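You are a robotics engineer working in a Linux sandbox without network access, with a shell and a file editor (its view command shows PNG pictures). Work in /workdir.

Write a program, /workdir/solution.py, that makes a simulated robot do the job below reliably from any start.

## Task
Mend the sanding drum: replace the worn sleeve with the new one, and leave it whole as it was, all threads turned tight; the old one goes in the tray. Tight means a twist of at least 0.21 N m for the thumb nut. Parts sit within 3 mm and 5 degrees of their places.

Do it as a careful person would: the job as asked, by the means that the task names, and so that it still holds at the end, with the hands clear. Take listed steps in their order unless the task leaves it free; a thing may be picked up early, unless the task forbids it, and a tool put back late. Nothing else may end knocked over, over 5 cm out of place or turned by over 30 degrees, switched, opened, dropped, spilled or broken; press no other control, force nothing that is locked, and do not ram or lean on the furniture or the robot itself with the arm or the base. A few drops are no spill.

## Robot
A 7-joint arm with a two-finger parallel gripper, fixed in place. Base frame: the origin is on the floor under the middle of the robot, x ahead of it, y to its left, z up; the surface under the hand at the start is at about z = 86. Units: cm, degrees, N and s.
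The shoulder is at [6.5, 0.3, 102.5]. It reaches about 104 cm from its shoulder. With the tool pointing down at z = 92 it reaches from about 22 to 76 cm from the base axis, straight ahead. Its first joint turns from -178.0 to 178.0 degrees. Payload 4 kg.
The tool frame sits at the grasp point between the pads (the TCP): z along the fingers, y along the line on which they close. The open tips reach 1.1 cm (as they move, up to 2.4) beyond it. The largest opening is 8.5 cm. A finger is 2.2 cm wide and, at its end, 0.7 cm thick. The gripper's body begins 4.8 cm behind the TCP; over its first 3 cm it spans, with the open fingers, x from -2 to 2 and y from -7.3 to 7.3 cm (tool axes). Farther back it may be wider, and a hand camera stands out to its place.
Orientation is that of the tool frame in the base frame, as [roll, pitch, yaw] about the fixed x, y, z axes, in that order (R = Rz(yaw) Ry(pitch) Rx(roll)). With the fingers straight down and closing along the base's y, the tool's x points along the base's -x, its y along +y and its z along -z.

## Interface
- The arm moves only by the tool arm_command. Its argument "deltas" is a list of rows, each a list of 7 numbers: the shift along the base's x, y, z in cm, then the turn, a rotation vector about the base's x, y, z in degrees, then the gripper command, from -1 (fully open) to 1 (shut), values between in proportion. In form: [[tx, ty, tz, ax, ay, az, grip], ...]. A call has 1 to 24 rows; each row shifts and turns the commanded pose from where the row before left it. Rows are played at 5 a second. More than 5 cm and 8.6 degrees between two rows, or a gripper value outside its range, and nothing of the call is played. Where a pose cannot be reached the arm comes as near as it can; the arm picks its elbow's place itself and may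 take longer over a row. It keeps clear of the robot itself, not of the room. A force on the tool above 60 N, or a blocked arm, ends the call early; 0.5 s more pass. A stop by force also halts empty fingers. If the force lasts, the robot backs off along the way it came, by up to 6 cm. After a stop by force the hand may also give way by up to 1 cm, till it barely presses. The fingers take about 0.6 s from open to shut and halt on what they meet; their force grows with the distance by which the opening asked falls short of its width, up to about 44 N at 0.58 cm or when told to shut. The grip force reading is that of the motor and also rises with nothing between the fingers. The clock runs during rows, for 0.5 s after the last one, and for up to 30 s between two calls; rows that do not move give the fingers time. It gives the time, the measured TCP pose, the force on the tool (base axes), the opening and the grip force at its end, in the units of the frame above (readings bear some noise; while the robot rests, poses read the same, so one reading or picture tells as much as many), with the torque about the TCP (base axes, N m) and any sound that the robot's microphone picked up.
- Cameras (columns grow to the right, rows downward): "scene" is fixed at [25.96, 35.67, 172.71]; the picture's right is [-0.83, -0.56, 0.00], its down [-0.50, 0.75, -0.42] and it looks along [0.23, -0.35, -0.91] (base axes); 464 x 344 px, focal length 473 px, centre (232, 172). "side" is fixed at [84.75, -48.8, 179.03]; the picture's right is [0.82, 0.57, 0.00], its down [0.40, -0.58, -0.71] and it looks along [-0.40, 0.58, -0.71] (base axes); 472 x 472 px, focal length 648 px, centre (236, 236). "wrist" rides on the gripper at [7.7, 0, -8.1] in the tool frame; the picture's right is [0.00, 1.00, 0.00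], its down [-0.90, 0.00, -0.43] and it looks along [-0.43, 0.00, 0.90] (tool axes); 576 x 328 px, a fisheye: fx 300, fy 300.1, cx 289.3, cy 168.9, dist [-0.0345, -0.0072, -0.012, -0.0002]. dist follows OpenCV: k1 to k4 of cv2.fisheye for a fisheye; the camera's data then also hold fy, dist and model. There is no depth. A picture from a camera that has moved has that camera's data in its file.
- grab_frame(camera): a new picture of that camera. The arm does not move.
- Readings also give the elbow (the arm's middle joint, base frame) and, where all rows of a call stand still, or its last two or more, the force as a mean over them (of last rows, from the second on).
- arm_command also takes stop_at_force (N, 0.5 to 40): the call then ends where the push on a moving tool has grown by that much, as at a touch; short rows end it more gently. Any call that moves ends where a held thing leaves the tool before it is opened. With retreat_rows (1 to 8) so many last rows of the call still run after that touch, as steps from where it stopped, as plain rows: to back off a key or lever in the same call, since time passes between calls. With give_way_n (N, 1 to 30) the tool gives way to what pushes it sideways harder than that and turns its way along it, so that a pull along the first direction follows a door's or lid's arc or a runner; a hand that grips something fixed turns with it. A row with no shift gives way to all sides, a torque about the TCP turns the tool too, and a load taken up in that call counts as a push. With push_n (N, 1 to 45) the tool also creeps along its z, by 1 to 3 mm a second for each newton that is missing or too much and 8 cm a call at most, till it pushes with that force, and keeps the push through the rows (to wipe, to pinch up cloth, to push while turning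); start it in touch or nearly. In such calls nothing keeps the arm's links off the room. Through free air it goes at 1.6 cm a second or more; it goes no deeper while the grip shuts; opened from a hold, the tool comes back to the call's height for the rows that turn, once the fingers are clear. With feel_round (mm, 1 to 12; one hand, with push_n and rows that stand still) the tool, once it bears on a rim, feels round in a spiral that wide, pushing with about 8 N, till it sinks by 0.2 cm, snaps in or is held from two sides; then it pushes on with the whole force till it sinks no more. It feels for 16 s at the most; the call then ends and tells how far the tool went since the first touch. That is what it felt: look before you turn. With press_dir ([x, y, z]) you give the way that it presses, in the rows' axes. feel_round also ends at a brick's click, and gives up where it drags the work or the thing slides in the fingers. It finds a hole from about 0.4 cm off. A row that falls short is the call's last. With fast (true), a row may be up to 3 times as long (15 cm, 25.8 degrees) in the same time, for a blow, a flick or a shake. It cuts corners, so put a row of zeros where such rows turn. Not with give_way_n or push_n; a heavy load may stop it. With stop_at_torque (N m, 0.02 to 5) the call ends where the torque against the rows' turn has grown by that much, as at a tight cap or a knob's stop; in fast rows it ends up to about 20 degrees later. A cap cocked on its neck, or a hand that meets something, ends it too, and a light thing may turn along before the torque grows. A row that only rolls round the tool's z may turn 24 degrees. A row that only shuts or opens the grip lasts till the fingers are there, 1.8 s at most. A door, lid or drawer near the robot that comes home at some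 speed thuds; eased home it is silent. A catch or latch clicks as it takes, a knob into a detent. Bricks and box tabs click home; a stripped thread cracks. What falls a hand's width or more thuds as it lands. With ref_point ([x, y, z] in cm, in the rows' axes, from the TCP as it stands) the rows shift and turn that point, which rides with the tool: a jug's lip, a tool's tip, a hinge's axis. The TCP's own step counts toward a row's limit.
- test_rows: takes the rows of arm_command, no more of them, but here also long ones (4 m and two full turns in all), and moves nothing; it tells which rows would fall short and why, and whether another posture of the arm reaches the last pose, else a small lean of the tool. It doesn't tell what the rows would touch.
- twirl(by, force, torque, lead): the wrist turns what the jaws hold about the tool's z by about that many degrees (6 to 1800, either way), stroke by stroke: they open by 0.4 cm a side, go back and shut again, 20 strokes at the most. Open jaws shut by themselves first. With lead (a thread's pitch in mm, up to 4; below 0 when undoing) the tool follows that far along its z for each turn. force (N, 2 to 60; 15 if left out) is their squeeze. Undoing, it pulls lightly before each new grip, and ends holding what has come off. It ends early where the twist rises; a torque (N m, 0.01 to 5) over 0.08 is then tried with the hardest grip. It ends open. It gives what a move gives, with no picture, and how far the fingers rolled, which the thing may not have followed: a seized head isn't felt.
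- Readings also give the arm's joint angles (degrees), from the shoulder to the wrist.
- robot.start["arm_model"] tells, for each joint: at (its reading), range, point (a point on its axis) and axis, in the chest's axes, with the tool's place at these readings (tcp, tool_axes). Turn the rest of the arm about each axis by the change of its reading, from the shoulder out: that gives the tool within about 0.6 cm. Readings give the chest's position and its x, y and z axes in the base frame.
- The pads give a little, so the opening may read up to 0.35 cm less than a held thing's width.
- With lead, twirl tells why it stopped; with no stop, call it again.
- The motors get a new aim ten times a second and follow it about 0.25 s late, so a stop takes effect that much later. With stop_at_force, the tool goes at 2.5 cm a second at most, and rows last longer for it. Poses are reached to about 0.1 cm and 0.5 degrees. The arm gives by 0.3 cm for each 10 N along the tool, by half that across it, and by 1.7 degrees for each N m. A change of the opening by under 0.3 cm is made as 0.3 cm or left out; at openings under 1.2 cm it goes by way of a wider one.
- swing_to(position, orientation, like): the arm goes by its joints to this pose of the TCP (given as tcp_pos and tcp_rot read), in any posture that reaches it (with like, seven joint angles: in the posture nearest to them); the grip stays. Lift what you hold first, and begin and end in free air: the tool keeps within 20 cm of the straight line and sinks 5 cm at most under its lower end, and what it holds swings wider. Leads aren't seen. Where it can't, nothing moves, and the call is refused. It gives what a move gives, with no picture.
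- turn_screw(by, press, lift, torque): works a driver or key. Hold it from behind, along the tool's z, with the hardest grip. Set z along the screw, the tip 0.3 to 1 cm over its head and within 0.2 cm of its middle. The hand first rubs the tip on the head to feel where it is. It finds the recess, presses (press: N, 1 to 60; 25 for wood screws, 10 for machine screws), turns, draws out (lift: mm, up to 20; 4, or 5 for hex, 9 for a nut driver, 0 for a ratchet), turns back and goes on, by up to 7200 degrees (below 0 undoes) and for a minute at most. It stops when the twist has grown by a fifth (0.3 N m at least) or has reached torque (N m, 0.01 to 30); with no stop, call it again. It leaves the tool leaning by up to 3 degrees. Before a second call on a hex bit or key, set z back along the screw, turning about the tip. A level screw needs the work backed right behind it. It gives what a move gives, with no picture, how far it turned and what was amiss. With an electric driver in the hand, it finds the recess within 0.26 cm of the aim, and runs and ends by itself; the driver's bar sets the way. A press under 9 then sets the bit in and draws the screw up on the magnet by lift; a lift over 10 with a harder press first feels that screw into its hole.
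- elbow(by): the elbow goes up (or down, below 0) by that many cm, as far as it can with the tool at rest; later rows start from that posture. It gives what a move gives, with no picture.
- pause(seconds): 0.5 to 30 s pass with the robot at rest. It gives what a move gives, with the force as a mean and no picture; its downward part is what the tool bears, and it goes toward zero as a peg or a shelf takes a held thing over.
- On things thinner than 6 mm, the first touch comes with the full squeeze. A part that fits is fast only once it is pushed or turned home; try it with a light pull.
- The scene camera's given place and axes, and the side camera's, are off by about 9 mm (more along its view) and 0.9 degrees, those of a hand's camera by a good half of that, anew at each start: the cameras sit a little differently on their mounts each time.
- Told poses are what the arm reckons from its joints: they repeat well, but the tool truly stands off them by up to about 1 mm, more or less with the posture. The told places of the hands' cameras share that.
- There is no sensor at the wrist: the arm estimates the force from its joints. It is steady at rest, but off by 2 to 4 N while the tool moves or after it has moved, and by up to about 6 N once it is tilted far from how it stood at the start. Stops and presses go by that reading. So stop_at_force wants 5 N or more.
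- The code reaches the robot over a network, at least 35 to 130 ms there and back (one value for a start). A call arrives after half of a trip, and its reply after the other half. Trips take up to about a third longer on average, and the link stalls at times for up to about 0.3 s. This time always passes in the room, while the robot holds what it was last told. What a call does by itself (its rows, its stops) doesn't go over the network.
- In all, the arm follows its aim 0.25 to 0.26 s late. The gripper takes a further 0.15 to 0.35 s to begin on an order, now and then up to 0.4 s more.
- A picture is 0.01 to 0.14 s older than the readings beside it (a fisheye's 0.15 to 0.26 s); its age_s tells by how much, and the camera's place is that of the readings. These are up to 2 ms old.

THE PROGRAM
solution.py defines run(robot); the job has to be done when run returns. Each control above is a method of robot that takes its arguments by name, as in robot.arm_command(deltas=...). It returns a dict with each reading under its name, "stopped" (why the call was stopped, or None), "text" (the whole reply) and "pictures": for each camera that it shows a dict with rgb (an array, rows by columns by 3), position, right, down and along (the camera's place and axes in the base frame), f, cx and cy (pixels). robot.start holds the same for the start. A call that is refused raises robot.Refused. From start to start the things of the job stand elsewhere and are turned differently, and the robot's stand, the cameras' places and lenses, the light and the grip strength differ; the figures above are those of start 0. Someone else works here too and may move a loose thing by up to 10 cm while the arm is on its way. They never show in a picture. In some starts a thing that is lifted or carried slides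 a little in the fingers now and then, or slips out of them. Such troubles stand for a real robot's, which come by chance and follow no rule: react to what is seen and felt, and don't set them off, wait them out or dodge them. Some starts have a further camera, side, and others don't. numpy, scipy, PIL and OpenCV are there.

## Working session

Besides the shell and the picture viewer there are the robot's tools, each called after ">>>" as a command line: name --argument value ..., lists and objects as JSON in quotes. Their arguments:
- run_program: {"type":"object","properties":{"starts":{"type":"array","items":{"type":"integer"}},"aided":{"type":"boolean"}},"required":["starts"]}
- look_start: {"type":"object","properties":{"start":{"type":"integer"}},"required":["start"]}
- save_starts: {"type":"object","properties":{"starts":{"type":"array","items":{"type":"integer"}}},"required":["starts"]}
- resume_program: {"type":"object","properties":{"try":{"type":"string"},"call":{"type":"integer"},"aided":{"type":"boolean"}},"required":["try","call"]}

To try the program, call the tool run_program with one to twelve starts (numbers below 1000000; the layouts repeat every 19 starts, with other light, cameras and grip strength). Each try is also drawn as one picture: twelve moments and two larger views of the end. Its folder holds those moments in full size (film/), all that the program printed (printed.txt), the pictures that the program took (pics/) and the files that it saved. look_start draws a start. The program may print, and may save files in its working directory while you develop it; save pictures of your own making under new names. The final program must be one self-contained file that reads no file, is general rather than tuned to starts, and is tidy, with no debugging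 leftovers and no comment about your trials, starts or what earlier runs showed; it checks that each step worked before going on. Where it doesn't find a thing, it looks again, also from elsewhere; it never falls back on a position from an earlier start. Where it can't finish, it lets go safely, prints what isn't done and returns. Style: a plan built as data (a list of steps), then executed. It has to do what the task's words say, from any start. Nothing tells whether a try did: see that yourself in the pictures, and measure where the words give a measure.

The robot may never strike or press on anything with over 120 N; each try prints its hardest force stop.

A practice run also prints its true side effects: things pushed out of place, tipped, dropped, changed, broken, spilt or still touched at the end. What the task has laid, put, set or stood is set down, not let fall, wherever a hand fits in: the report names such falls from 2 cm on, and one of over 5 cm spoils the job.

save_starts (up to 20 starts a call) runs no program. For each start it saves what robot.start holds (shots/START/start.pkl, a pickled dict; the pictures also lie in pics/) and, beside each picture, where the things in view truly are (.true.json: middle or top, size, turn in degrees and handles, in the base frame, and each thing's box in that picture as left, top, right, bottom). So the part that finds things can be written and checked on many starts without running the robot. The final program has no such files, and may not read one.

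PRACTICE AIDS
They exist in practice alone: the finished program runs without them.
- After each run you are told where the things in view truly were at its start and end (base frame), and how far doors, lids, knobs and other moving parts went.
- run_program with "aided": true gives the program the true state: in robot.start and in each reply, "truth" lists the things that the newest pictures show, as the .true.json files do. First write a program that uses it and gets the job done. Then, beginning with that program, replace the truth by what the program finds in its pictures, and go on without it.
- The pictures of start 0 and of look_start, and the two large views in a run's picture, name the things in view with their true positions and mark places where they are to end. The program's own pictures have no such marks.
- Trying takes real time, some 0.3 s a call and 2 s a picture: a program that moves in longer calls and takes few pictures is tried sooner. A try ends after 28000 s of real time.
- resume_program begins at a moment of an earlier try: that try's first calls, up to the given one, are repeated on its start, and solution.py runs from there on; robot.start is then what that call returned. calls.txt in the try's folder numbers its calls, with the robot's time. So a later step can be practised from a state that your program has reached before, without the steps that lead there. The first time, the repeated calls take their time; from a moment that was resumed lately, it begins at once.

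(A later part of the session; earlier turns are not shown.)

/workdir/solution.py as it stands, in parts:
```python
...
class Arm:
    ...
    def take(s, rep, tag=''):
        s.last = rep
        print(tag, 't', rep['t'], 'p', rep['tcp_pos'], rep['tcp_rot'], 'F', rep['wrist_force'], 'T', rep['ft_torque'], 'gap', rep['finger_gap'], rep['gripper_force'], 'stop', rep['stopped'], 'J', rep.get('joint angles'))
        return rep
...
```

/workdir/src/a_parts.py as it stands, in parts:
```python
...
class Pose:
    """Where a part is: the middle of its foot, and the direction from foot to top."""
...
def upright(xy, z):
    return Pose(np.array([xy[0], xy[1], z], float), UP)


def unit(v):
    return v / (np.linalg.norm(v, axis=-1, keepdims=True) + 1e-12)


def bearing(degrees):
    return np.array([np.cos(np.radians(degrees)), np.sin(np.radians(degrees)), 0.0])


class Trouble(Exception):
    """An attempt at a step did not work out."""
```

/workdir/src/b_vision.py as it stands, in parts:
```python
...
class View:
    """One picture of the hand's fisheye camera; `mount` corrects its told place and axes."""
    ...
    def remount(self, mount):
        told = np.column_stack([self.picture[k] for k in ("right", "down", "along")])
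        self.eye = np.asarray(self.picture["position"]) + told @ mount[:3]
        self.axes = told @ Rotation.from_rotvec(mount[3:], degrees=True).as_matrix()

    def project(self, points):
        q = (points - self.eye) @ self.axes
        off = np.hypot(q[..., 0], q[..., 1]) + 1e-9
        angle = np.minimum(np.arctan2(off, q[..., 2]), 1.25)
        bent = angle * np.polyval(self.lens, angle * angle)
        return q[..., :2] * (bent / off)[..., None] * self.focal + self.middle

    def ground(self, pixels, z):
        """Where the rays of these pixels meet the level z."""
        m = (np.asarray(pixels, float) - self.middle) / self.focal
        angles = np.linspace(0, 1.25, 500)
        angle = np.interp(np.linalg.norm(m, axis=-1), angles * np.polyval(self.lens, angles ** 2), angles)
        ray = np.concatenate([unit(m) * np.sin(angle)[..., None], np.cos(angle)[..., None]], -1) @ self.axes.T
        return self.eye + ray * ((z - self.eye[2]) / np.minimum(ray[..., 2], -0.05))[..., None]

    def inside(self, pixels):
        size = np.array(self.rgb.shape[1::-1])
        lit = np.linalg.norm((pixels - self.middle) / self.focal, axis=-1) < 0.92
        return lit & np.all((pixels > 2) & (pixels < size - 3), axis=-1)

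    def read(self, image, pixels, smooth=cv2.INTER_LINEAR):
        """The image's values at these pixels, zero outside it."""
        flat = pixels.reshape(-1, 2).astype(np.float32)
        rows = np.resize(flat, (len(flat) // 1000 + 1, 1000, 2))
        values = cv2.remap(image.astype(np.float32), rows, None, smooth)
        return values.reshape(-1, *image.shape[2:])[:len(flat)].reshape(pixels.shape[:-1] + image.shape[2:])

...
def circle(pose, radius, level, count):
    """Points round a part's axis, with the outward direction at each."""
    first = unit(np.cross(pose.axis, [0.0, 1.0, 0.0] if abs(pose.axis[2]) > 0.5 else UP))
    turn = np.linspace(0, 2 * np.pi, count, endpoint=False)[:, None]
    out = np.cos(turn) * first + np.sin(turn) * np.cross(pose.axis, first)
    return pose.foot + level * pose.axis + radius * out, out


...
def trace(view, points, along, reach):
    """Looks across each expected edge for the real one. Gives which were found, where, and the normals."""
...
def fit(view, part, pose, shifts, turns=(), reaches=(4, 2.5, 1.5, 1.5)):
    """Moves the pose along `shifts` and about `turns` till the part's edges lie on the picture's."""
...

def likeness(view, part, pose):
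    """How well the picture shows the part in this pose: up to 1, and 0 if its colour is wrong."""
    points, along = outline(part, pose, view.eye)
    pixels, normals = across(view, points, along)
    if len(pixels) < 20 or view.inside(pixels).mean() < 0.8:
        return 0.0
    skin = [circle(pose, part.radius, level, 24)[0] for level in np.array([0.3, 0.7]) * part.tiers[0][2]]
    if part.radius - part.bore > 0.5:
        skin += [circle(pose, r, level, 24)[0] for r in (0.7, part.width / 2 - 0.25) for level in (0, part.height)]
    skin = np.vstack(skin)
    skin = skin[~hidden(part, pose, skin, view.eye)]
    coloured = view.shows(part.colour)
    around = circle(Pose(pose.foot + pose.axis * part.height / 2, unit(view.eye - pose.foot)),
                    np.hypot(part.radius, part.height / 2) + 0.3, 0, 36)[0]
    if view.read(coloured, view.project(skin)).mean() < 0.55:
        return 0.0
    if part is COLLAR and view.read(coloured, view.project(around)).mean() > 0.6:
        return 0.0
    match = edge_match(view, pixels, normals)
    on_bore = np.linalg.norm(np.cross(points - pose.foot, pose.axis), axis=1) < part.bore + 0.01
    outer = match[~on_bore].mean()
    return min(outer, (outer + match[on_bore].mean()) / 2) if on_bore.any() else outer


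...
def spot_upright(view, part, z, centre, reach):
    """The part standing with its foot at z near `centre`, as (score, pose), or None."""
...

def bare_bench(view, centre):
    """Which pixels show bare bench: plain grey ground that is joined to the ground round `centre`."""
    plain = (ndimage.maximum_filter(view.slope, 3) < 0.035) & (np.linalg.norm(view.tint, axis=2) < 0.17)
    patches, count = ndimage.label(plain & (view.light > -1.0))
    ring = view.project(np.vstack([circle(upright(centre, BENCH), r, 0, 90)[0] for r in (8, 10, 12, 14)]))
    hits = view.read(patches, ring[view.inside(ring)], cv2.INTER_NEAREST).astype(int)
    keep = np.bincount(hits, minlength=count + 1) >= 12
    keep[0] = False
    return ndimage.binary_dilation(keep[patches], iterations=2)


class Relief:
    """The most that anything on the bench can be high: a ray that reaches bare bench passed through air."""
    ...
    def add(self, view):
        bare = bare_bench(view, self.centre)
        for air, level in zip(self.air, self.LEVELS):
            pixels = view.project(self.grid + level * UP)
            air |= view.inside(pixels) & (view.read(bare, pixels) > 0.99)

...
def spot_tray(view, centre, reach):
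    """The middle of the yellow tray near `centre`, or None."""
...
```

View /workdir/dev/t.png

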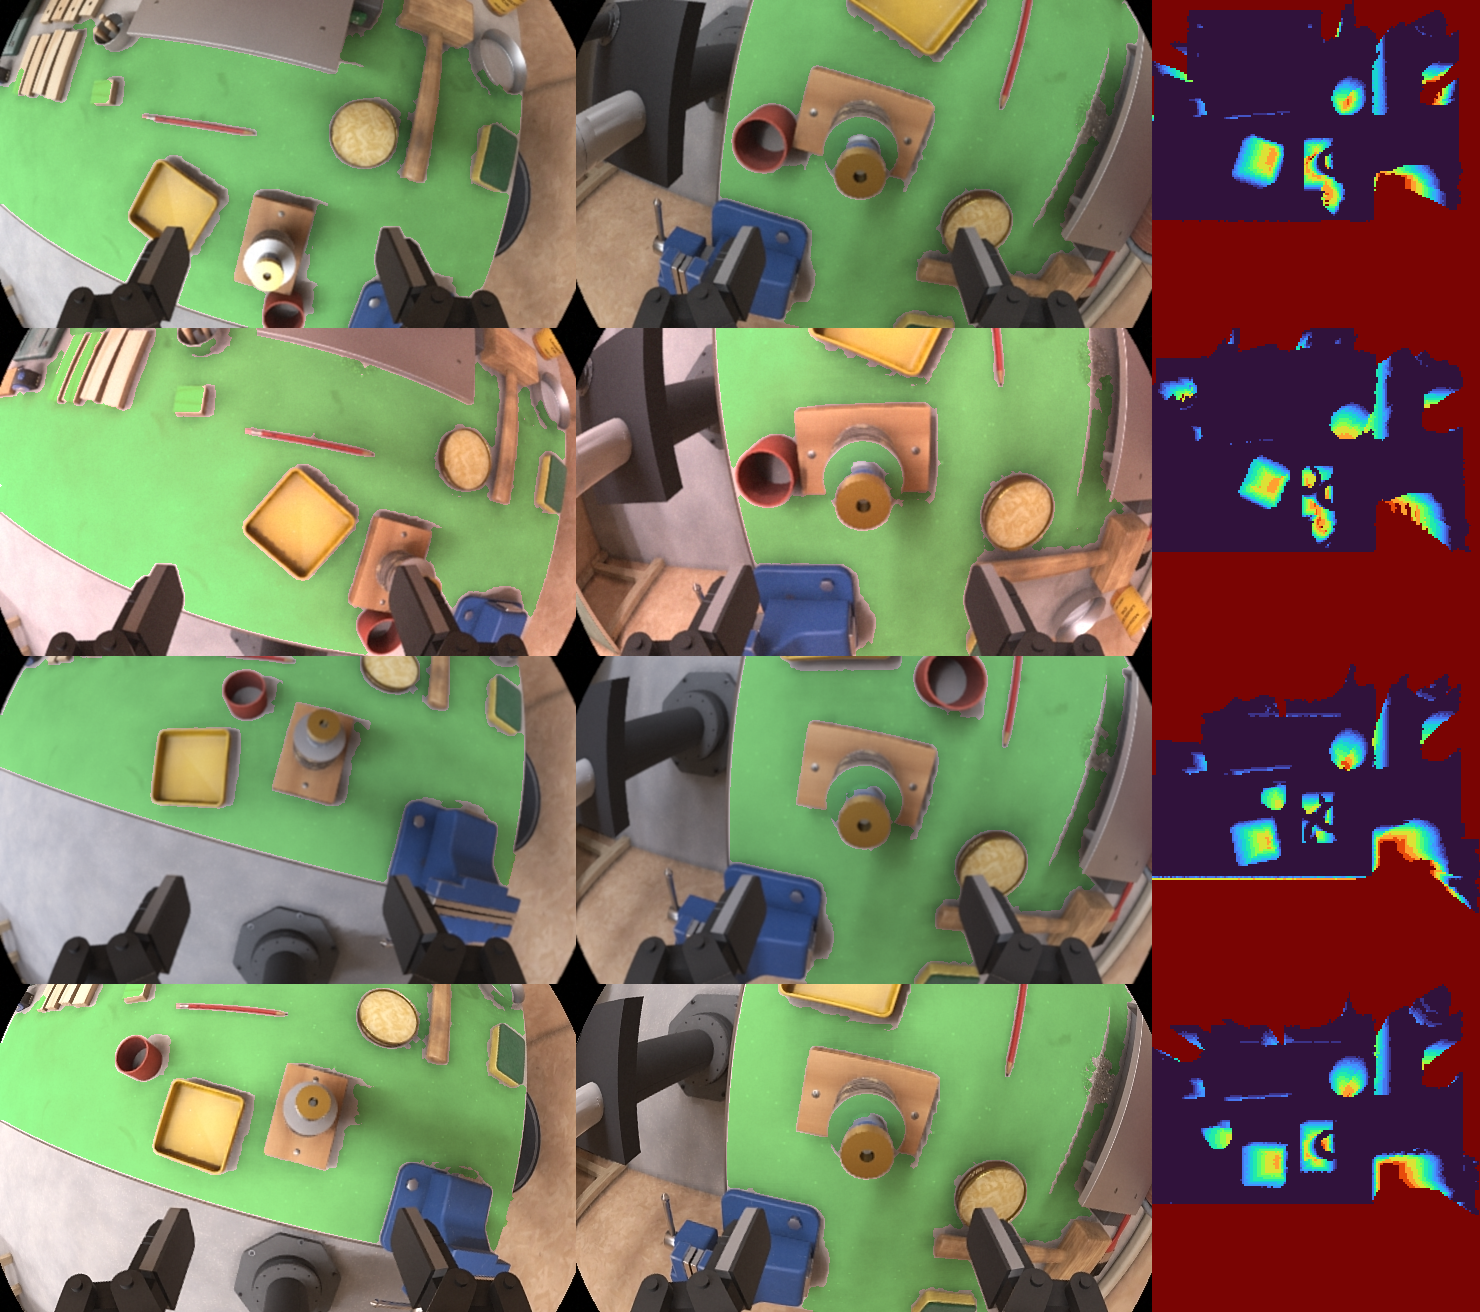

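```bash
cd /workdir; cat > src/c_arm.py <<'E'
# --------------------------------------------------------------------------------------- the arm

OPEN = 8.5
TRAVEL = SPINDLE_TOP + 6.8


def attitude(heading, lean):
    """The tool pointing down with its camera toward `heading`; `lean` swings the fingers toward that side."""
    return Rotation.from_euler("ZYX", [heading, -lean, 180], degrees=True)


def tip_reach(gap):
    """How far the fingertips stand beyond the TCP; they swing on their links as they close."""
    return np.sqrt(5.715 ** 2 - (gap / 2 - 0.55) ** 2) - 3.25


def hand_shape(gap):
    """Points on the outside of the fingers, the gripper's body and the camera, in tool axes."""
    half, tip = gap / 2, tip_reach(gap)
    quarter = [(1.1, half, tip), (1.1, half + 0.7, tip), (0, half + 0.7, tip), (1.1, half + 1.5, tip - 2),
               (1.6, half + 2.7, tip - 4), (0, half + 2.7, tip - 4), (2, max(5.5, half + 3.1), -4.8),
               (2, 3.5, -4.8), (2, 0, -4.8), (4, 3.5, -7.8), (4.5, 0, -7.8)]
    camera = [(x, y, -6.3) for x in (6, 8, 10) for y in (-2, 0, 2)]
    return np.array([(sx * x, sy * y, z) for x, y, z in quarter for sx in (-1, 1) for sy in (-1, 1)] + camera)


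class Arm:
    """Moves to absolute poses, and keeps the newest reading."""

    def __init__(self, robot):
        self.robot = robot
        self.mount = np.zeros(6)
        self.asked_gap = OPEN
        self.took(robot.start)
        model, chest = robot.start["arm_model"], np.array(robot.start["chest position"])
        joints = np.array(model["point"])
        self.shoulder = chest + [*joints[0, :2], joints[1, 2]]
        self.upper, self.fore = np.linalg.norm(joints[[3, 5]] - joints[[1, 3]], axis=1)
        self.hand = np.linalg.norm(model["tcp"] - joints[5])

    def took(self, reply):
        self.reply = reply
        self.place = np.array(reply["tcp_pos"], float)
        self.turn = Rotation.from_euler("xyz", reply["tcp_rot"], degrees=True)
        self.gap = reply["finger_gap"]
        self.aim = self.place, self.turn
        yaw, pitch, _ = self.turn.as_euler("ZYX", degrees=True)
        joints = reply["joint angles"]
        wound = np.degrees(np.arctan2(self.place[1], self.place[0])) + joints[6]
        self.heading, self.lean = wound + (yaw - wound + 180) % 360 - 180, -pitch
        return reply

    def azimuth(self, place):
        return np.degrees(np.arctan2(place[1] - self.shoulder[1], place[0] - self.shoulder[0]))

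    def reaches(self, place, heading, lean):
        """Whether the arm, elbow up, gets to this pose with some room left in its joints."""
        fingers = attitude(heading, lean).apply(UP)
        wrist = place - self.hand * fingers - self.shoulder
        span = np.linalg.norm(wrist)
        if not 0.45 < span / (self.upper + self.fore) < 0.985:
            return False
        dip = np.arccos((self.fore ** 2 + span ** 2 - self.upper ** 2) / (2 * self.fore * span))
        rise = np.arcsin(wrist[2] / span) - dip
        forearm = np.cos(rise) * unit(wrist * [1, 1, 0]) + np.sin(rise) * UP
        return forearm @ fingers > np.cos(np.radians(110))

    def play(self, rows, **options):
        """Plays rows of (shift, turn) with the present grip; gives why it stopped, or None."""
        grip = float(np.clip(1 - 2 * self.asked_gap / OPEN, -1, 1))
        for first in range(0, len(rows), 24):
            deltas = [[*map(float, row), grip] for row in rows[first:first + 24]]
            if self.took(self.robot.arm_command(deltas=deltas, **options))["stopped"]:
                break
        return self.reply["stopped"]

    def move(self, place=None, heading=None, lean=None, pace=3.0, rest=2, **options):
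        """Goes in a straight line, `pace` cm a row, then rests. Gives why it stopped, or None."""
        start, turn = self.aim
        place = start if place is None else np.asarray(place, float)
        begin = np.array([self.heading, self.lean])
        end = np.array([self.heading if heading is None else heading, self.lean if lean is None else lean])
        count = int(np.ceil(max(np.linalg.norm(place - start) / pace, np.linalg.norm(end - begin) / 6, 1)))
        if heading is None and lean is None:
            turns = [turn] * (count + 1)
        else:
            turns = [turn] + [attitude(*a) for a in np.linspace(begin, end, count + 1)[1:]]
        rows = [[*(place - start) / count, *(b * a.inv()).as_rotvec(degrees=True)] for a, b in zip(turns, turns[1:])]
        stopped = self.play(rows + [[0] * 6] * rest, **options)
        if not stopped and np.linalg.norm(self.place - place) < 0.5:
            self.aim = place, turns[-1]
        return stopped

    def go(self, place=None, heading=None, lean=None, pace=3.0):
        """A move through free air, which has to arrive."""
        goal = self.aim[0] if place is None else place
        stopped = self.move(place, heading, lean, pace)
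        if stopped or np.linalg.norm(self.place - goal) > 0.6:
            raise Trouble(f"the arm did not arrive ({stopped or 'out of reach'})")

    def go_exactly(self, place, heading, lean):
        """The joints stick on small shifts, so the last stretch is repeated from above till it ends on the spot."""
        self.go(place, heading, lean, pace=1.5)
        wanted = attitude(heading, lean)
        for _ in range(6):
            miss, askew = self.place - place, self.turn * wanted.inv()
            if np.linalg.norm(miss[:2]) < 0.045 and np.degrees(askew.magnitude()) < 0.5:
                return
            back = [*(-0.7 * miss * [1, 1, 0] + 0.5 * UP), *-0.7 * askew.as_rotvec(degrees=True)]
            if self.play([back, [0] * 6, [0, 0, -0.25, 0, 0, 0], [0, 0, -0.25, 0, 0, 0], [0] * 6]):
                raise Trouble(f"the arm did not arrive ({self.reply['stopped']})")
            self.aim = np.asarray(place, float), wanted

    def lower(self, z, force=8, pace=0.5):
        """Straight down to z, or till something bears. Gives whether something did."""
        goal = np.array([*self.aim[0][:2], z])
        touched_at = None
        while self.move(goal, pace=pace, rest=1, stop_at_force=force):
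            if "force" not in self.reply["stopped"]:
                raise Trouble(f"the arm did not arrive ({self.reply['stopped']})")
            if touched_at is not None and touched_at - self.place[2] < 0.2:
                return True
            touched_at, pace = self.place[2], min(pace, 0.2)
        return False

    def rise(self, z, pace=2.0):
        if self.place[2] < z - 0.2:
            self.go([*self.aim[0][:2], z], pace=pace)

    def fingers(self, gap):
        aim = self.aim
        self.asked_gap = gap
        if not self.play([[0] * 6] * 3):
            self.aim = aim

    def twirl(self, degrees, twist):
        lead = float(np.copysign(THREAD_PITCH_MM, degrees))
        self.took(self.robot.twirl(by=degrees, force=30, torque=twist, lead=lead))
        self.asked_gap = self.gap if self.gap > NUT.width + 0.4 else NUT.width - NUT.squeeze
        return self.reply["stopped"] or ""

    def swing(self, place, heading, lean):
        """Goes there by the joints, into the posture with the elbow up and the wrist unwound."""
        azimuth = self.azimuth(place)
        self.took(self.robot.swing_to(
            position=[float(v) for v in place],
            orientation=[float(v) for v in attitude(heading, lean).as_euler("xyz", degrees=True)],
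            like=[float(azimuth), 20, 0, 70, 0, 70, float(heading - azimuth)]))

    def look(self):
        return View(self.robot.grab_frame(camera="wrist")["pictures"]["wrist"], self.mount)


E
python3 - <<'E'
s=open('/workdir/src/b_vision.py').read()
s=s.replace('''    patches, count = ndimage.label(plain & (view.light > -1.0))
''','''    plain = (plain & (view.light > -1.0)).astype(np.uint8)
    drum = np.vstack([circle(upright(centre, z), PLATE.radius + 0.4, 0, 24)[0] for z in (BENCH, DRUM_TOP + 1.5)])
    cv2.fillConvexPoly(plain, cv2.convexHull(view.project(drum).astype(np.int32)), 0)
    patches, count = ndimage.label(plain)
''')
s=s.replace('''    if view.read(coloured, view.project(skin)).mean() < 0.55:''','''    if len(skin) < 10 or view.read(coloured, view.project(skin)).mean() < 0.55:''')
s=s.replace('''    skin = [circle(pose, part.radius, level, 24)[0] for level in np.array([0.3, 0.7]) * part.tiers[0][2]]
''','''    skin = [circle(pose, r, level, 24)[0] for r in (part.radius, part.bore) if r > 1
            for level in np.array([0.3, 0.7]) * part.tiers[0][2]]
''')
s=s.replace('''def bare_bench(''','''def calibrate(views, poses):
    """From views of the seated nut all round: the camera's true mounting, and the drum's axis."""
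    top = NUT.seat + NUT.height
    rims = []
    for view, pose in zip(views, poses):
        for index, radius in enumerate((NUT.radius, NUT.bore)):
            points, out = circle(pose, radius, NUT.height, 60)
            rims.append((view, index, trace(view, points, np.cross(UP, out), 2.5)[1]))

    def misfit(x):
        for view in views:
            view.remount(x[:6])
        gaps = [np.linalg.norm(view.ground(pixels, top)[:, :2] - x[6:8], axis=1) - x[8 + index]
                for view, index, pixels in rims]
        return np.concatenate([*gaps, 0.1 * x[:6]])

    guess = [0] * 6 + [*np.mean([pose.foot[:2] for pose in poses], axis=0), NUT.radius, NUT.bore]
    x = least_squares(misfit, guess, loss="soft_l1", f_scale=0.03).x
    return x[:6], x[6:8], np.median(abs(misfit(x)))


def bare_bench(''')
open('/workdir/src/b_vision.py','w').write(s)
E
cat > src/d_job.py <<'E'
# --------------------------------------------------------------------------------------- the job

class Job:
    """What is known about the bench, and the steps that the plan is made of."""

    def __init__(self, robot):
        self.arm = Arm(robot)
        self.axis = None     # of the drum, as (x, y)
        self.relief = None
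        self.tray = None
        self.poses = {}      # where each part that is not in the hand was last seen
        self.held = None
        self.in_hand = None  # the held part's pose in tool axes

    # -- getting about

    def travel(self, place, heading, lean):
        """Up, across above everything, and down to `place` if that is lower."""
        arm = self.arm
        arm.rise(TRAVEL)
        arm.go([*place[:2], max(place[2], TRAVEL)], heading, lean)
        if place[2] < TRAVEL - 0.2 and arm.lower(place[2], force=12):
            raise Trouble("something is in the way")

    def over_drum(self, z=TRAVEL):
        self.travel([*self.axis, z], self.arm.azimuth(self.axis), 0)

    def vantage(self, xy, height=38.0):
        """A pose from which the camera looks straight down on xy, or as near to that as the arm gets."""
        arm = self.arm
        heading = arm.azimuth(xy)
        place = np.array([*xy, BENCH + height - 10.6]) - 3.5 * bearing(heading)
        toward = 1 if np.linalg.norm((place - arm.shoulder)[:2]) < 50 else -1
        for _ in range(50):
            if arm.reaches(place, heading, 25):
                break
            place = place + toward * bearing(heading)
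        return place, heading, 25

    def overview(self, xy, height=38.0):
        self.travel(*self.vantage(xy, height))
        return self.arm.look()

    def sweep(self):
        """Places to look down on that cover the bench before the arm, from the middle outward."""
        fan = [(52, 15), (42, 15), (62, 15), (55, 40), (55, -10), (42, 45), (42, -20), (66, 35), (66, -10),
               (55, 70), (55, -45)]
        return [(self.arm.shoulder + radius * bearing(azimuth))[:2] for radius, azimuth in fan]

    def on_drum(self, pose):
        return np.linalg.norm(pose.foot[:2] - self.axis) < 0.6 and pose.foot[2] > BENCH + 3.5

    def heights(self, without=None):
        """A map of how high things stand, with the known ones entered as they are."""
        heights = self.relief.heights()

        def within(xy, radius):
            return np.linalg.norm(self.relief.grid[..., :2] - xy[:2], axis=2) < radius

        loose = {part: pose for part, pose in self.poses.items() if not self.on_drum(pose)}
        heights[within(self.axis, 7.5) & (heights > BENCH + 2.6)] = BENCH + 2.6
        for part, pose in loose.items():
            heights[within(pose.foot, part.radius + 0.8)] = BENCH
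        if self.tray is not None:
            heights[within(self.tray, 0.75 * TRAY_SIDE) & (heights > BENCH)] = TRAY_RIM
            heights[within(self.tray, 0.55 * TRAY_SIDE)] = TRAY_RIM
        for part, pose in loose.items():
            if part is not without:
                middle = pose.foot + pose.axis * part.height / 2
                heights[within(middle, part.radius + 0.3)] = 2 * middle[2] - BENCH
        heights[within(self.axis, PLATE.radius + 0.2)] = DRUM_TOP + 1.3
        heights[within(self.axis, NUT.radius + 0.2)] = NUT.seat + NUT.height
        return heights

    def room(self, heights, points):
        """The least height of these points above anything that stands on the bench."""
        cells = np.round((points[:, :2] - self.relief.grid[0, 0, :2]) / Relief.STEP).astype(int)
        under = heights[tuple(np.clip(cells, 0, len(heights) - 1).T)]
        return np.min(np.where(under > BENCH, points[:, 2] - under, 9))

    def best_grip(self, part, foot, leans=(0, 8, 16, 24, 32)):
        """The tool's place, heading and lean for gripping the part that leave the most room round the hand."""
        arm = self.arm
        near = self.heights(without=part)
        wide = ndimage.maximum_filter(near, 5)
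        shape = hand_shape(part.width + 1.6)
        options = []
        for heading in arm.azimuth(foot) + np.arange(-150, 151, 15):
            for lean in leans:
                turn = attitude(heading, lean)
                tips = foot + (part.tips + 1.1 * abs(np.sin(np.radians(lean)))) * UP
                place = tips - tip_reach(part.width) * turn.apply(UP)
                if arm.reaches(place, heading, lean) and arm.reaches([*place[:2], TRAVEL], heading, lean):
                    points = place + turn.apply(shape)
                    score = (4 * min(self.room(near, points), 0.4) + 0.5 * np.clip(self.room(wide, points), -2, 0.4)
                             - 0.04 * abs(lean) - 0.002 * abs(heading - arm.azimuth(foot)))
                    options.append((score, place, heading, lean))
        if not options:
            raise Trouble(f"the {part.name} is out of reach")
        return max(options, key=lambda option: option[0])[1:]

    # -- finding things

    def find_drum(self):
        """Finds the thumb nut, then views it all round to fix both the drum's axis and the camera's mounting."""
        arm = self.arm
        arm.swing(*self.vantage(self.sweep()[0]))
        arm.fingers(OPEN)
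        for xy in self.sweep():
            far = self.overview(xy)
            seen = spot_upright(far, NUT, NUT.seat, xy, 26)
            if seen:
                above = self.overview(seen[1].foot[:2])
                seen = spot_upright(above, NUT, NUT.seat, seen[1].foot, 4)
            if seen and seen[0] > 0.55:
                break
        else:
            raise Trouble("the drum is not in sight")
        guess = seen[1].foot
        heading = arm.azimuth(guess)
        views, poses = [], []
        for turn, above, aside in [(0, 6.5, 0), (-90, 6.5, 0), (-90, 3.8, 0), (0, 3.8, -4), (0, 3.8, 4),
                                   (90, 3.8, 0), (90, 6.5, 0), (0, 3.8, 0)]:
            arm.go(guess + (NUT.height + above) * UP + aside * bearing(heading + 90), heading + turn, 0)
            view = arm.look()
            seen = spot_upright(view, NUT, NUT.seat, guess, 2.5)
            if seen:
                views.append(view)
                poses.append(seen[1])
        if len(views) < 6:
            raise Trouble("the thumb nut was not made out from close by")
        mount, axis, misfit = calibrate(views, poses)
        if misfit > 0.04:
            raise Trouble("the views of the thumb nut do not agree")
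        arm.mount, self.axis, self.relief = mount, axis, Relief(axis)
        for view in [far, above_view(above, far), *views]:
            view.remount(mount)
            self.relief.add(view)
        self.poses = {part: upright(axis, part.seat) for part in (NUT, COLLAR, PLATE, WORN)}

    def survey(self):
        """Finds the tray and the new sleeve, and learns what stands round the drum."""
        sideways = bearing(self.arm.azimuth(self.axis) + 90)[:2]
        for index, xy in enumerate([self.axis - 13 * sideways, self.axis + 15 * sideways, *self.sweep()]):
            view = self.overview(xy)
            self.relief.add(view)
            tray, sleeve = spot_tray(view, xy, 26), spot_upright(view, NEW, BENCH, xy, 28)
            if tray is not None:
                self.tray = tray
            if sleeve:
                self.poses[NEW] = sleeve[1]
            if index and self.tray is not None and NEW in self.poses:
                return
        raise Trouble("the tray or the new sleeve is not in sight")

    def floor_at(self, xy):
        in_tray = self.tray is not None and np.linalg.norm(xy[:2] - self.tray) < TRAY_SIDE / 2
        return TRAY_FLOOR if in_tray else BENCH

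    def seated(self, view, part):
        """The part's pose if this view shows it on the drum, at any height; else None."""
        poses = [upright(self.axis, z) for z in np.arange(part.seat - 0.4, SPINDLE_TOP, 0.1)]
        scores = [likeness(view, part, pose, bore=False) for pose in poses]
        pose = fit(view, part, poses[np.argmax(scores)], [UP], reaches=(1.5, 1.5))
        return pose if max(scores) > 0.4 else None

    def close_look(self, part, guess):
        """Goes to where the part would be gripped from, and gives its pose if it is seen there."""
        place, heading, lean = self.best_grip(part, guess.foot)
        self.travel(place + 6 * UP, heading, lean)
        view = self.arm.look()
        for reach in (1.5, 12):
            seen = spot_upright(view, part, guess.foot[2], guess.foot, reach)
            if seen and seen[0] > 0.45:
                return seen[1]
        return None

    def search(self, part):
        """Looks for a loose part where it was last seen, then all round. Ends with the hand above it."""
        last = self.poses[part]
        self.arm.fingers(part.width + 1.6)

        def guesses():
            if not self.on_drum(last):
                yield last
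            for xy in [last.foot[:2], *self.sweep()]:
                self.arm.rise(TRAVEL)
                seen = spot_upright(self.overview(xy, 32), part, BENCH, xy, 22)
                if seen:
                    yield seen[1]

        for guess in guesses():
            for _ in range(3):
                self.poses[part] = guess
                pose = self.close_look(part, guess)
                if pose is None:
                    break
                self.poses[part] = pose
                if np.linalg.norm(pose.foot - guess.foot) < 1:
                    return pose
                guess = pose
        self.poses[part] = last
        raise Trouble(f"the {part.name} is not in sight")

    # -- holding things

    def carried(self):
        """The held part's pose as it was last measured in the hand."""
        arm = self.arm
        return Pose(arm.place + arm.turn.apply(self.in_hand.foot), arm.turn.apply(self.in_hand.axis))

    def carry(self, pose):
        back = self.arm.turn.inv()
        self.in_hand = Pose(back.apply(pose.foot - self.arm.place), back.apply(pose.axis))

    def close_on(self, part, pose):
        """Grips the part, which the fingers stand round, and notes how it sits between them."""
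        arm = self.arm
        arm.fingers(part.width - part.squeeze)
        if abs(arm.gap - part.width) > 0.3 or arm.reply["gripper_force"] < 5:
            arm.fingers(part.width + 1.6)
            raise Trouble(f"the fingers did not close on the {part.name}")
        sideways = unit(arm.turn.apply([0, 1, 0]) * [1, 1, 0])
        pose = Pose(pose.foot - ((pose.foot - arm.place) @ sideways) * sideways, pose.axis)
        self.held = part
        self.poses.pop(part, None)
        self.carry(fit(arm.look(), part, pose, np.eye(3)[:2]))

    def check_hold(self):
        """Measures the held part anew, since it may have slid, and gives its pose."""
        arm, part, pose = self.arm, self.held, self.carried()
        if abs(arm.gap - part.width) < 0.3:
            view = arm.look()
            ahead, sideways, down = arm.turn.as_matrix().T
            starts = [Pose(pose.foot + drop * down + shift * ahead, pose.axis)
                      for drop in np.arange(-0.4, 2, 0.2) for shift in (-0.4, -0.2, 0, 0.2, 0.4)]
            best = max(starts, key=lambda start: likeness(view, part, start))
            fits = [fit(view, part, start, np.eye(3), [sideways]) for start in (pose, best)]
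            score, found = max(((likeness(view, part, f), f) for f in fits), key=lambda f: f[0])
            log("hold", part.name, round(score, 2), "was", likeness(view, part, pose), "moved", arm.turn.inv().apply(found.foot - pose.foot), "tilt", found.tilt, "foot", found.foot)
            if score > 0.3:
                self.carry(found)
                return found
        self.poses[part] = upright(pose.foot, BENCH)
        self.held = None
        raise Trouble(f"the {part.name} has slipped out of the fingers")

    def let_go(self):
        part, pose = self.held, self.carried()
        self.arm.fingers(part.width + 1.6)
        self.poses[part], self.held = pose, None

    def unscrew(self):
        arm = self.arm
        self.over_drum()
        arm.fingers(NUT.width + 1.6)
        pose = self.seated(arm.look(), NUT)
        if pose is None:
            self.poses[NUT] = upright(self.axis, BENCH)
            raise Trouble("the thumb nut is not on the drum")
        self.reach_round(NUT, pose)
        offset = pose.foot[2] - arm.place[2]
        for _ in range(8):
            why = arm.twirl(-900, 1.0)
            if "come off" in why:
                self.held = NUT
                self.poses.pop(NUT)
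                self.in_hand = Pose(np.array([0, 0, -offset]), -UP)
                arm.rise(arm.place[2] + 2, pace=0.5)
                return
            if why:
                break
        raise Trouble(f"the thumb nut does not come off ({why})")

    def reach_round(self, part, pose):
        """Brings the open fingers down round a part that is on the drum."""
        arm = self.arm
        z = pose.foot[2] + part.tips + tip_reach(part.width)
        above = pose.foot[2] + part.height + tip_reach(part.width) + 0.5
        arm.go_exactly([*self.axis, max(above, SPINDLE_TOP + 2.8)], arm.azimuth(self.axis), 0)
        if arm.lower(z, pace=0.4):
            raise Trouble(f"the fingers do not get round the {part.name}")

    def pull_off(self, part):
        """Draws a part up off the spindle, with a little turning where it drags."""
        arm = self.arm
        self.over_drum()
        arm.fingers(part.width + 1.6)
        pose = self.seated(arm.look(), part)
        if pose is None:
            self.poses[part] = upright(self.axis, BENCH)
            raise Trouble(f"the {part.name} is not on the drum")
        self.reach_round(part, pose)
        self.close_on(part, pose)
        free = arm.place[2] + SPINDLE_TOP + 0.8 - pose.foot[2]
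        heading = arm.heading
        for turn in (0, 12, -12, 12, -12, 12):
            if not arm.move([*arm.aim[0][:2], free], heading + turn, 0, pace=0.4, stop_at_force=20):
                return
            if "force" not in arm.reply["stopped"]:
                break
        self.let_go()
        raise Trouble(f"the {part.name} did not come off the spindle")

    def pick_up(self, part):
        arm = self.arm
        pose = self.search(part)
        place, heading, lean = self.best_grip(part, pose.foot)
        if abs(heading - arm.heading) > 5 or abs(lean - arm.lean) > 3:
            self.travel(place + 6 * UP, heading, lean)
        arm.go(place + (part.height - part.tips + 1) * UP, heading, lean, pace=1.5)
        if arm.lower(place[2], pace=0.4):
            raise Trouble(f"the fingers do not get round the {part.name}")
        seen = spot_upright(arm.look(), part, pose.foot[2], pose.foot, 1.0)
        if not seen or np.linalg.norm(seen[1].foot - pose.foot) > 0.4:
            raise Trouble(f"the {part.name} is no longer where it was")
        self.close_on(part, seen[1])
        arm.rise(arm.place[2] + 1.5, pace=0.7)

    def take(self, part):
        """Gets the part into the hand, from wherever it is."""
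        if self.held is not part:
            if not self.on_drum(self.poses[part]):
                self.pick_up(part)
            elif part is NUT:
                self.unscrew()
            else:
                self.pull_off(part)
        self.check_hold()

    # -- putting things down

    def free_place(self, part, view):
        """A bare stretch of bench near the drum with room for the part and the hand."""
        grid = self.relief.grid
        pixels = view.project(grid)
        bare = view.inside(pixels) & (view.read(bare_bench(view, self.axis), pixels) > 0.5)
        margin = ndimage.distance_transform_edt(bare & (self.heights() <= BENCH)) * Relief.STEP - part.radius
        to_drum = np.linalg.norm(grid[..., :2] - self.axis, axis=2)
        to_arm = np.linalg.norm(grid[..., :2] - self.arm.shoulder[:2], axis=2)
        score = np.minimum(margin, 4.5) - 0.12 * abs(to_drum - 12) - 0.25 * np.maximum(abs(to_arm - 50) - 9, 0)
        score[(margin < 1.5) | (to_drum < 9) | (to_drum > 24)] = -np.inf
        if not np.isfinite(score.max()):
            raise Trouble("there is no free place on the bench")
        return grid[np.unravel_index(score.argmax(), score.shape)]

    def set_down(self, foot, check=None):
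        """Stands the held part at `foot`, by touch."""
        arm, part = self.arm, self.held
        lean = arm.lean + self.pitch(self.carried())
        _, heading, lean = self.best_grip(part, foot, leans=(lean,))
        hang = attitude(heading, lean).apply(self.in_hand.foot)
        self.travel(foot - hang + 4 * UP, heading, lean)
        pose = self.check_hold()
        if check:
            check()
        arm.go(arm.aim[0] + foot + 1.0 * UP - pose.foot, heading, lean + self.pitch(pose), pace=1.0)
        touched = arm.lower(arm.place[2] + foot[2] - 0.7 - self.carried().foot[2], force=6, pace=0.25)
        if not touched or self.carried().foot[2] > foot[2] + 0.6:
            raise Trouble(f"the {part.name} did not come to rest")
        self.let_go()
        arm.rise(arm.place[2] + 6, pace=1.0)
        seen = spot_upright(arm.look(), part, foot[2], foot, 2.5)
        if not seen:
            raise Trouble(f"the {part.name} is not where it was put")
        self.poses[part] = seen[1]

    def pitch(self, pose):
        """By how much the hand has to lean for the held part to stand upright."""
        return np.degrees(np.arctan2(pose.axis @ bearing(self.arm.heading), pose.axis[2]))

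    def set_aside(self, part):
        if self.held is None:
            place = self.free_place(part, self.overview(self.axis - 2 * bearing(self.arm.azimuth(self.axis))[:2]))
        else:
            place = self.free_place(part, self.overview(self.axis))
        self.take(part)
        self.set_down(place)

    def find_tray(self):
        for xy in [self.tray, *self.sweep()]:
            tray = spot_tray(self.overview(xy), xy, 24)
            if tray is not None:
                self.tray = tray
                return
        raise Trouble("the tray is not in sight")

    def put_in_tray(self, part):
        self.find_tray()
        self.take(part)
        self.set_down(np.array([*self.tray, TRAY_FLOOR]))
        self.find_tray()
        if np.linalg.norm(self.poses[part].foot[:2] - self.tray) > TRAY_SIDE / 2 - part.radius + 0.5:
            raise Trouble(f"the {part.name} is not in the tray")

    # -- putting it together

    def thread_on(self, part):
        """Lowers the held part onto the spindle till it bears, and gives the height of its foot."""
        arm = self.arm
        heading = arm.azimuth(self.axis)
        mouth = DRUM_TOP if part.bore > 1 else SPINDLE_TOP
        self.travel([*self.axis, TRAVEL], heading, arm.lean)
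        for _ in range(3):
            pose = self.check_hold()
            pitch = self.pitch(pose)
            lean = round(arm.lean) if abs(pitch) < 2 else arm.lean + pitch
            place = np.array([*self.axis, mouth + 0.7]) - attitude(heading, lean).apply(self.in_hand.foot)
            if np.linalg.norm((place - arm.place) * [1, 1, 0.2]) < 0.07 and abs(pitch) < 2:
                break
            arm.go([*place[:2], arm.aim[0][2]], heading, lean)
            arm.go_exactly(place, heading, lean)
        hang = self.carried().foot[2] - arm.place[2]
        arm.lower(part.seat - 0.4 - hang, force=7, pace=0.25)
        log("threaded", part.name, arm.place[2] + hang)
        if arm.place[2] + hang > mouth - 0.18:
            arm.play([[0] * 6] * 3, push_n=8, feel_round=4)
            log("felt", arm.reply["text"].split("chest axes")[1])
            if part is not NUT:
                arm.lower(part.seat - 0.4 - hang, force=7, pace=0.25)
        if arm.place[2] + hang > mouth - 0.18:
            arm.rise(mouth + 1.5 - hang, pace=0.5)
            raise Trouble(f"the {part.name} does not go onto the spindle")
        return arm.place[2] + hang

    def put_on(self, part):
        arm = self.arm
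        self.take(part)
        self.thread_on(part)
        self.let_go()
        self.poses[part] = upright(self.axis, part.seat)
        self.over_drum()
        pose = self.seated(arm.look(), part)
        log("seated", part.name, pose and pose.foot[2] - part.seat)
        if pose is None or abs(pose.foot[2] - part.seat) > 0.25:
            raise Trouble(f"the {part.name} is not seated")

    def screw_on(self, part):
        arm = self.arm
        self.take(part)
        self.thread_on(part)
        self.poses[part], self.held = upright(self.axis, part.seat), None
        for _ in range(8):
            why = arm.twirl(900, 0.35)
            if why:
                break
        arm.rise(TRAVEL)
        self.over_drum()
        pose = self.seated(arm.look(), part)
        log("seated", part.name, pose and pose.foot[2] - part.seat, why)
        if "torque" not in why or pose is None or abs(pose.foot[2] - part.seat) > 0.2:
            raise Trouble(f"the {part.name} is not screwed home")

    def stand_clear(self):
        self.overview(self.axis)


def above_view(a, b):
    return a


# The plan: what each step is to bring about, the method that does it, and the part it is done to.
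PLAN = [
    ("find the drum", Job.find_drum, ()),
    ("find the tray and the new sleeve", Job.survey, ()),
    ("take off the thumb nut", Job.set_aside, (NUT,)),
    ("take off the blue collar", Job.set_aside, (COLLAR,)),
    ("take off the pressure plate", Job.set_aside, (PLATE,)),
    ("put the worn sleeve in the tray", Job.put_in_tray, (WORN,)),
    ("put on the new sleeve", Job.put_on, (NEW,)),
    ("put back the pressure plate", Job.put_on, (PLATE,)),
    ("put back the blue collar", Job.put_on, (COLLAR,)),
    ("screw the thumb nut tight", Job.screw_on, (NUT,)),
    ("stand clear", Job.stand_clear, ()),
]
ATTEMPTS = 4


def run(robot):
    job = Job(robot)
    for index, (aim, step, parts) in enumerate(PLAN):
        for _ in range(ATTEMPTS):
            try:
                step(job, *parts)
                break
            except (Trouble, robot.Refused) as trouble:
                print(f"{aim}: {trouble}")
        else:
            print("Not done: " + "; ".join(later for later, _, _ in PLAN[index:]))
            return
    print("The drum is mended.")
E
python3 - <<'E'
s=open('/workdir/src/b_vision.py').read()
s=s.replace('def likeness(view, part, pose):','def likeness(view, part, pose, bore=True):')
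s=s.replace('if on_bore.any() else outer','if bore and on_bore.any() else outer')
s=s.replace('''    if part is COLLAR and view''','''    if part is COLLAR and view''')
open('/workdir/src/b_vision.py','w').write(s)
s=open('/workdir/src/d_job.py').read()
s=s.replace('''def above_view(a, b):
    return a


''','').replace('above_view(above, far)','above').replace('for turn, above, aside in','for turn, clear, aside in').replace('(NUT.height + above) * UP','(NUT.height + clear) * UP')
open('/workdir/src/d_job.py','w').write(s)
E
cat > dev/hooks.py <<'E'


# ---- development only
import builtins, traceback
np.set_printoptions(suppress=True, precision=2, linewidth=200)
_f = None
def log(*a):
    global _f
    if _f is None: _f = open("log.txt", "w")
    builtins.print(*[round(float(x), 2) if isinstance(x, (float, np.floating)) else x for x in a], file=_f, flush=True)
def print(*a):
    log("PRINT", *a); builtins.print(*[str(x)[:150] for x in a])
class _Proxy:
    def __init__(s, r): s.r = r; s.start = r.start; s.Refused = r.Refused; s.n = 0
    def __getattr__(s, name):
        def call(**kw):
            s.n += 1
            rep = getattr(s.r, name)(**kw)
            if name == "grab_frame":
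                T = [f"{t['name'][:3]} {t['centre']} {t['tilt']}" for t in rep.get("truth") or [] if t["name"] in [p.name for p in (NUT, COLLAR, PLATE, WORN, NEW)]]
                log(f"  #{s.n} pic", *T)
            elif "tcp_pos" in rep:
                extra = rep["text"].split("chest axes")[1].split("\n", 1)[1:] or [""]
                log(f"  #{s.n}", name[:5], {k: v for k, v in kw.items() if k not in ("deltas", "like", "position", "orientation")} or "", "t", rep["t"], rep["tcp_pos"], rep["tcp_rot"], "F", rep["wrist_force"], "Tz", rep["ft_torque"][2], "gap", rep["finger_gap"], rep["gripper_force"], "j3/7", rep["joint angles"][2], rep["joint angles"][6], extra[0].replace("\n", " | ").replace("the force on the tool changed by as much as was asked; the commanded pose now lies on the row's line, as far along as the tool got", "FORCE")[:260])
            return rep
        return call
def _trace(name):
    f = getattr(Job, name)
    def g(self, *a, **k):
        log(">", name, *[getattr(x, "name", "") for x in a])
        r = f(self, *a, **k)
        if name == "find_drum": log("mount", self.arm.mount.round(4).tolist(), "axis", self.axis.round(3).tolist())
        return r
    setattr(Job, name, g); return f, g
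_m = dict(_trace(n) for n, v in list(vars(Job).items()) if callable(v) and n in ("find_drum", "survey", "set_aside", "put_in_tray", "put_on", "screw_on", "tighten", "inspect", "search", "pick_up", "pull_off", "unscrew", "set_down", "thread_on", "stand_up", "turn_over", "give_up"))
PLAN = [(a, _m.get(s, s), p) for a, s, p in PLAN]
_run = run
def run(robot):
    try: _run(_Proxy(robot))
    except Exception:
        log(traceback.format_exc()); raise
E
cat > build.sh <<'E'
#!/bin/bash
cd /workdir
if [ "$1" = final ]; then cat src/[a-d]_*.py | grep -v '^\s*log(' > solution.py
else cat src/[a-d]_*.py dev/hooks.py $1 > solution.py; fi
python3 -c "import ast;ast.parse(open('solution.py').read())"
E
chmod +x build.sh; ./build.sh
```

```text
(no output)
```

>>> run_program --starts '[0]' --aided true

```text
start 0: the program ran to its end; ended at 753 s after 231 calls; force stops 0; side effects: none; picture: runs/008_start0/film.png
truly, at the start (base frame, cm): new sleeve middle [58.3, 21.5, 88.5], turned -117.0 degrees; pressure plate middle [52.4, 8.0, 95.6], turned -90.0 degrees; blue collar middle [52.4, 8.0, 96.8], turned -90.0 degrees; thumb nut middle [52.4, 8.0, 98.3], turned -90.0 degrees; worn sleeve middle [52.4, 8.0, 92.5], turned -90.0 degrees; drum scrap top [45.7, 23.3, 86.4], turned -92.0 degrees; tray middle [45.7, 23.3, 87.2], turned -92.0 degrees; vice jaw middle [38.4, -15.0, 93.0], slid to 0.0 (shut 0.0, open 8.0); vice screw bar middle [30.9, -15.0, 90.6], turned to 0.0 degrees (shut 0.0, open 200.0); pencil middle [65.5, 23.0, 86.4], turned -85.0 degrees
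truly, at the end (base frame, cm): new sleeve middle [58.3, 21.5, 88.5], turned -117.0 degrees; pressure plate middle [60.4, -14.5, 86.6], turned -100.0 degrees; blue collar middle [64.9, 9.1, 86.5], turned -32.0 degrees; thumb nut middle [56.7, -6.5, 86.9], turned 20.0 degrees; worn sleeve middle [52.4, 8.0, 92.5], turned -90.0 degrees; drum scrap top [45.7, 23.3, 86.4], turned -92.0 degrees; vice jaw middle [38.4, -15.0, 93.0], slid to 0.0 (shut 0.0, open 8.0); vice screw bar middle [30.9, -15.0, 90.6], turned to 0.0 degrees (shut 0.0, open 200.0); finishing sponge middle [73.0, -23.0, 87.6]
truly, parts that move: vice jaw slides from 0 (shut) to 80 (open) mm: 0 at the start, 0 to 0 on the way, 0 at the end; vice screw bar turns from 0 (shut) to 200 (open) degrees: 0 at the start, 0 to 0 on the way, 0 at the end; sanding disc turns from 0 (shut) to 360 (open) degrees: 0 at the start, 0 to 0 on the way, 0 at the end; sander switch turns from -10 (shut) to 10 (open) degrees: -10 at the start, -10 to -10 on the way, -10 at the end
take off the thumb nut: the thumb nut does not come off (it turns too hard, or the strokes slip, at about 0.78 N m)
put the worn sleeve in the tray: the worn sleeve is not on the drum
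put the worn sleeve in the tray: the worn sleeve is not in sight
put the worn sleeve in the tray: the worn sleeve is not in sight
put the worn sleeve in the tray: the worn sleeve is not in sight
Not done: put the worn sleeve in the tray; put on the new sleeve; put back the pressure plate; put back the blue collar; screw the thumb nut tight; st
```

```bash
cd /workdir; grep -v "^  #" runs/008*/log.txt | cut -c1-200
```

```text
> find_drum
mount [-0.0838, -0.2894, -0.1468, -0.4331, -0.0571, -0.417] axis [52.438, 8.026]
> survey
> set_aside thumb nut
> unscrew
PRINT take off the thumb nut: the thumb nut does not come off (it turns too hard, or the strokes slip, at about 0.78 N m)
> set_aside thumb nut
> unscrew
hold thumb nut 0.44 was 0.38 moved [-0.15  0.05  0.05] tilt 1.23 foot [ 52.39   8.1  100.8 ]
> set_down 
hold thumb nut 0.49 was 0.5 moved [-0.07 -0.08  0.12] tilt 1.32 foot [56.3  -6.38 89.96]
> set_aside blue collar
> pull_off blue collar
hold blue collar 0.68 was 0.64 moved [-0.04 -0.01  0.01] tilt 0.03 foot [52.44  8.07 99.19]
> set_down 
hold blue collar 0.71 was 0.66 moved [-0.01  0.05 -0.01] tilt 0.1 foot [65.    8.98 89.91]
> set_aside pressure plate
> pull_off pressure plate
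hold pressure plate 0.59 was 0.57 moved [-0.   -0.02 -0.04] tilt 0.28 foot [52.39  8.09 99.26]
> set_down 
hold pressure plate 0.55 was 0.51 moved [ 0.04 -0.05 -0.06] tilt 0.12 foot [ 60.42 -14.46  90.03]
> put_in_tray worn sleeve
> pull_off worn sleeve
PRINT put the worn sleeve in the tray: the worn sleeve is not on the drum
> put_in_tray worn sleeve
> pick_up worn sleeve
> search worn sleeve
PRINT put the worn sleeve in the tray: the worn sleeve is not in sight
> put_in_tray worn sleeve
> pick_up worn sleeve
> search worn sleeve
PRINT put the worn sleeve in the tray: the worn sleeve is not in sight
> put_in_tray worn sleeve
> pick_up worn sleeve
> search worn sleeve
PRINT put the worn sleeve in the tray: the worn sleeve is not in sight
PRINT Not done: put the worn sleeve in the tray; put on the new sleeve; put back the pressure plate; put back the blue collar; screw the thumb nut tight; stand clear
```

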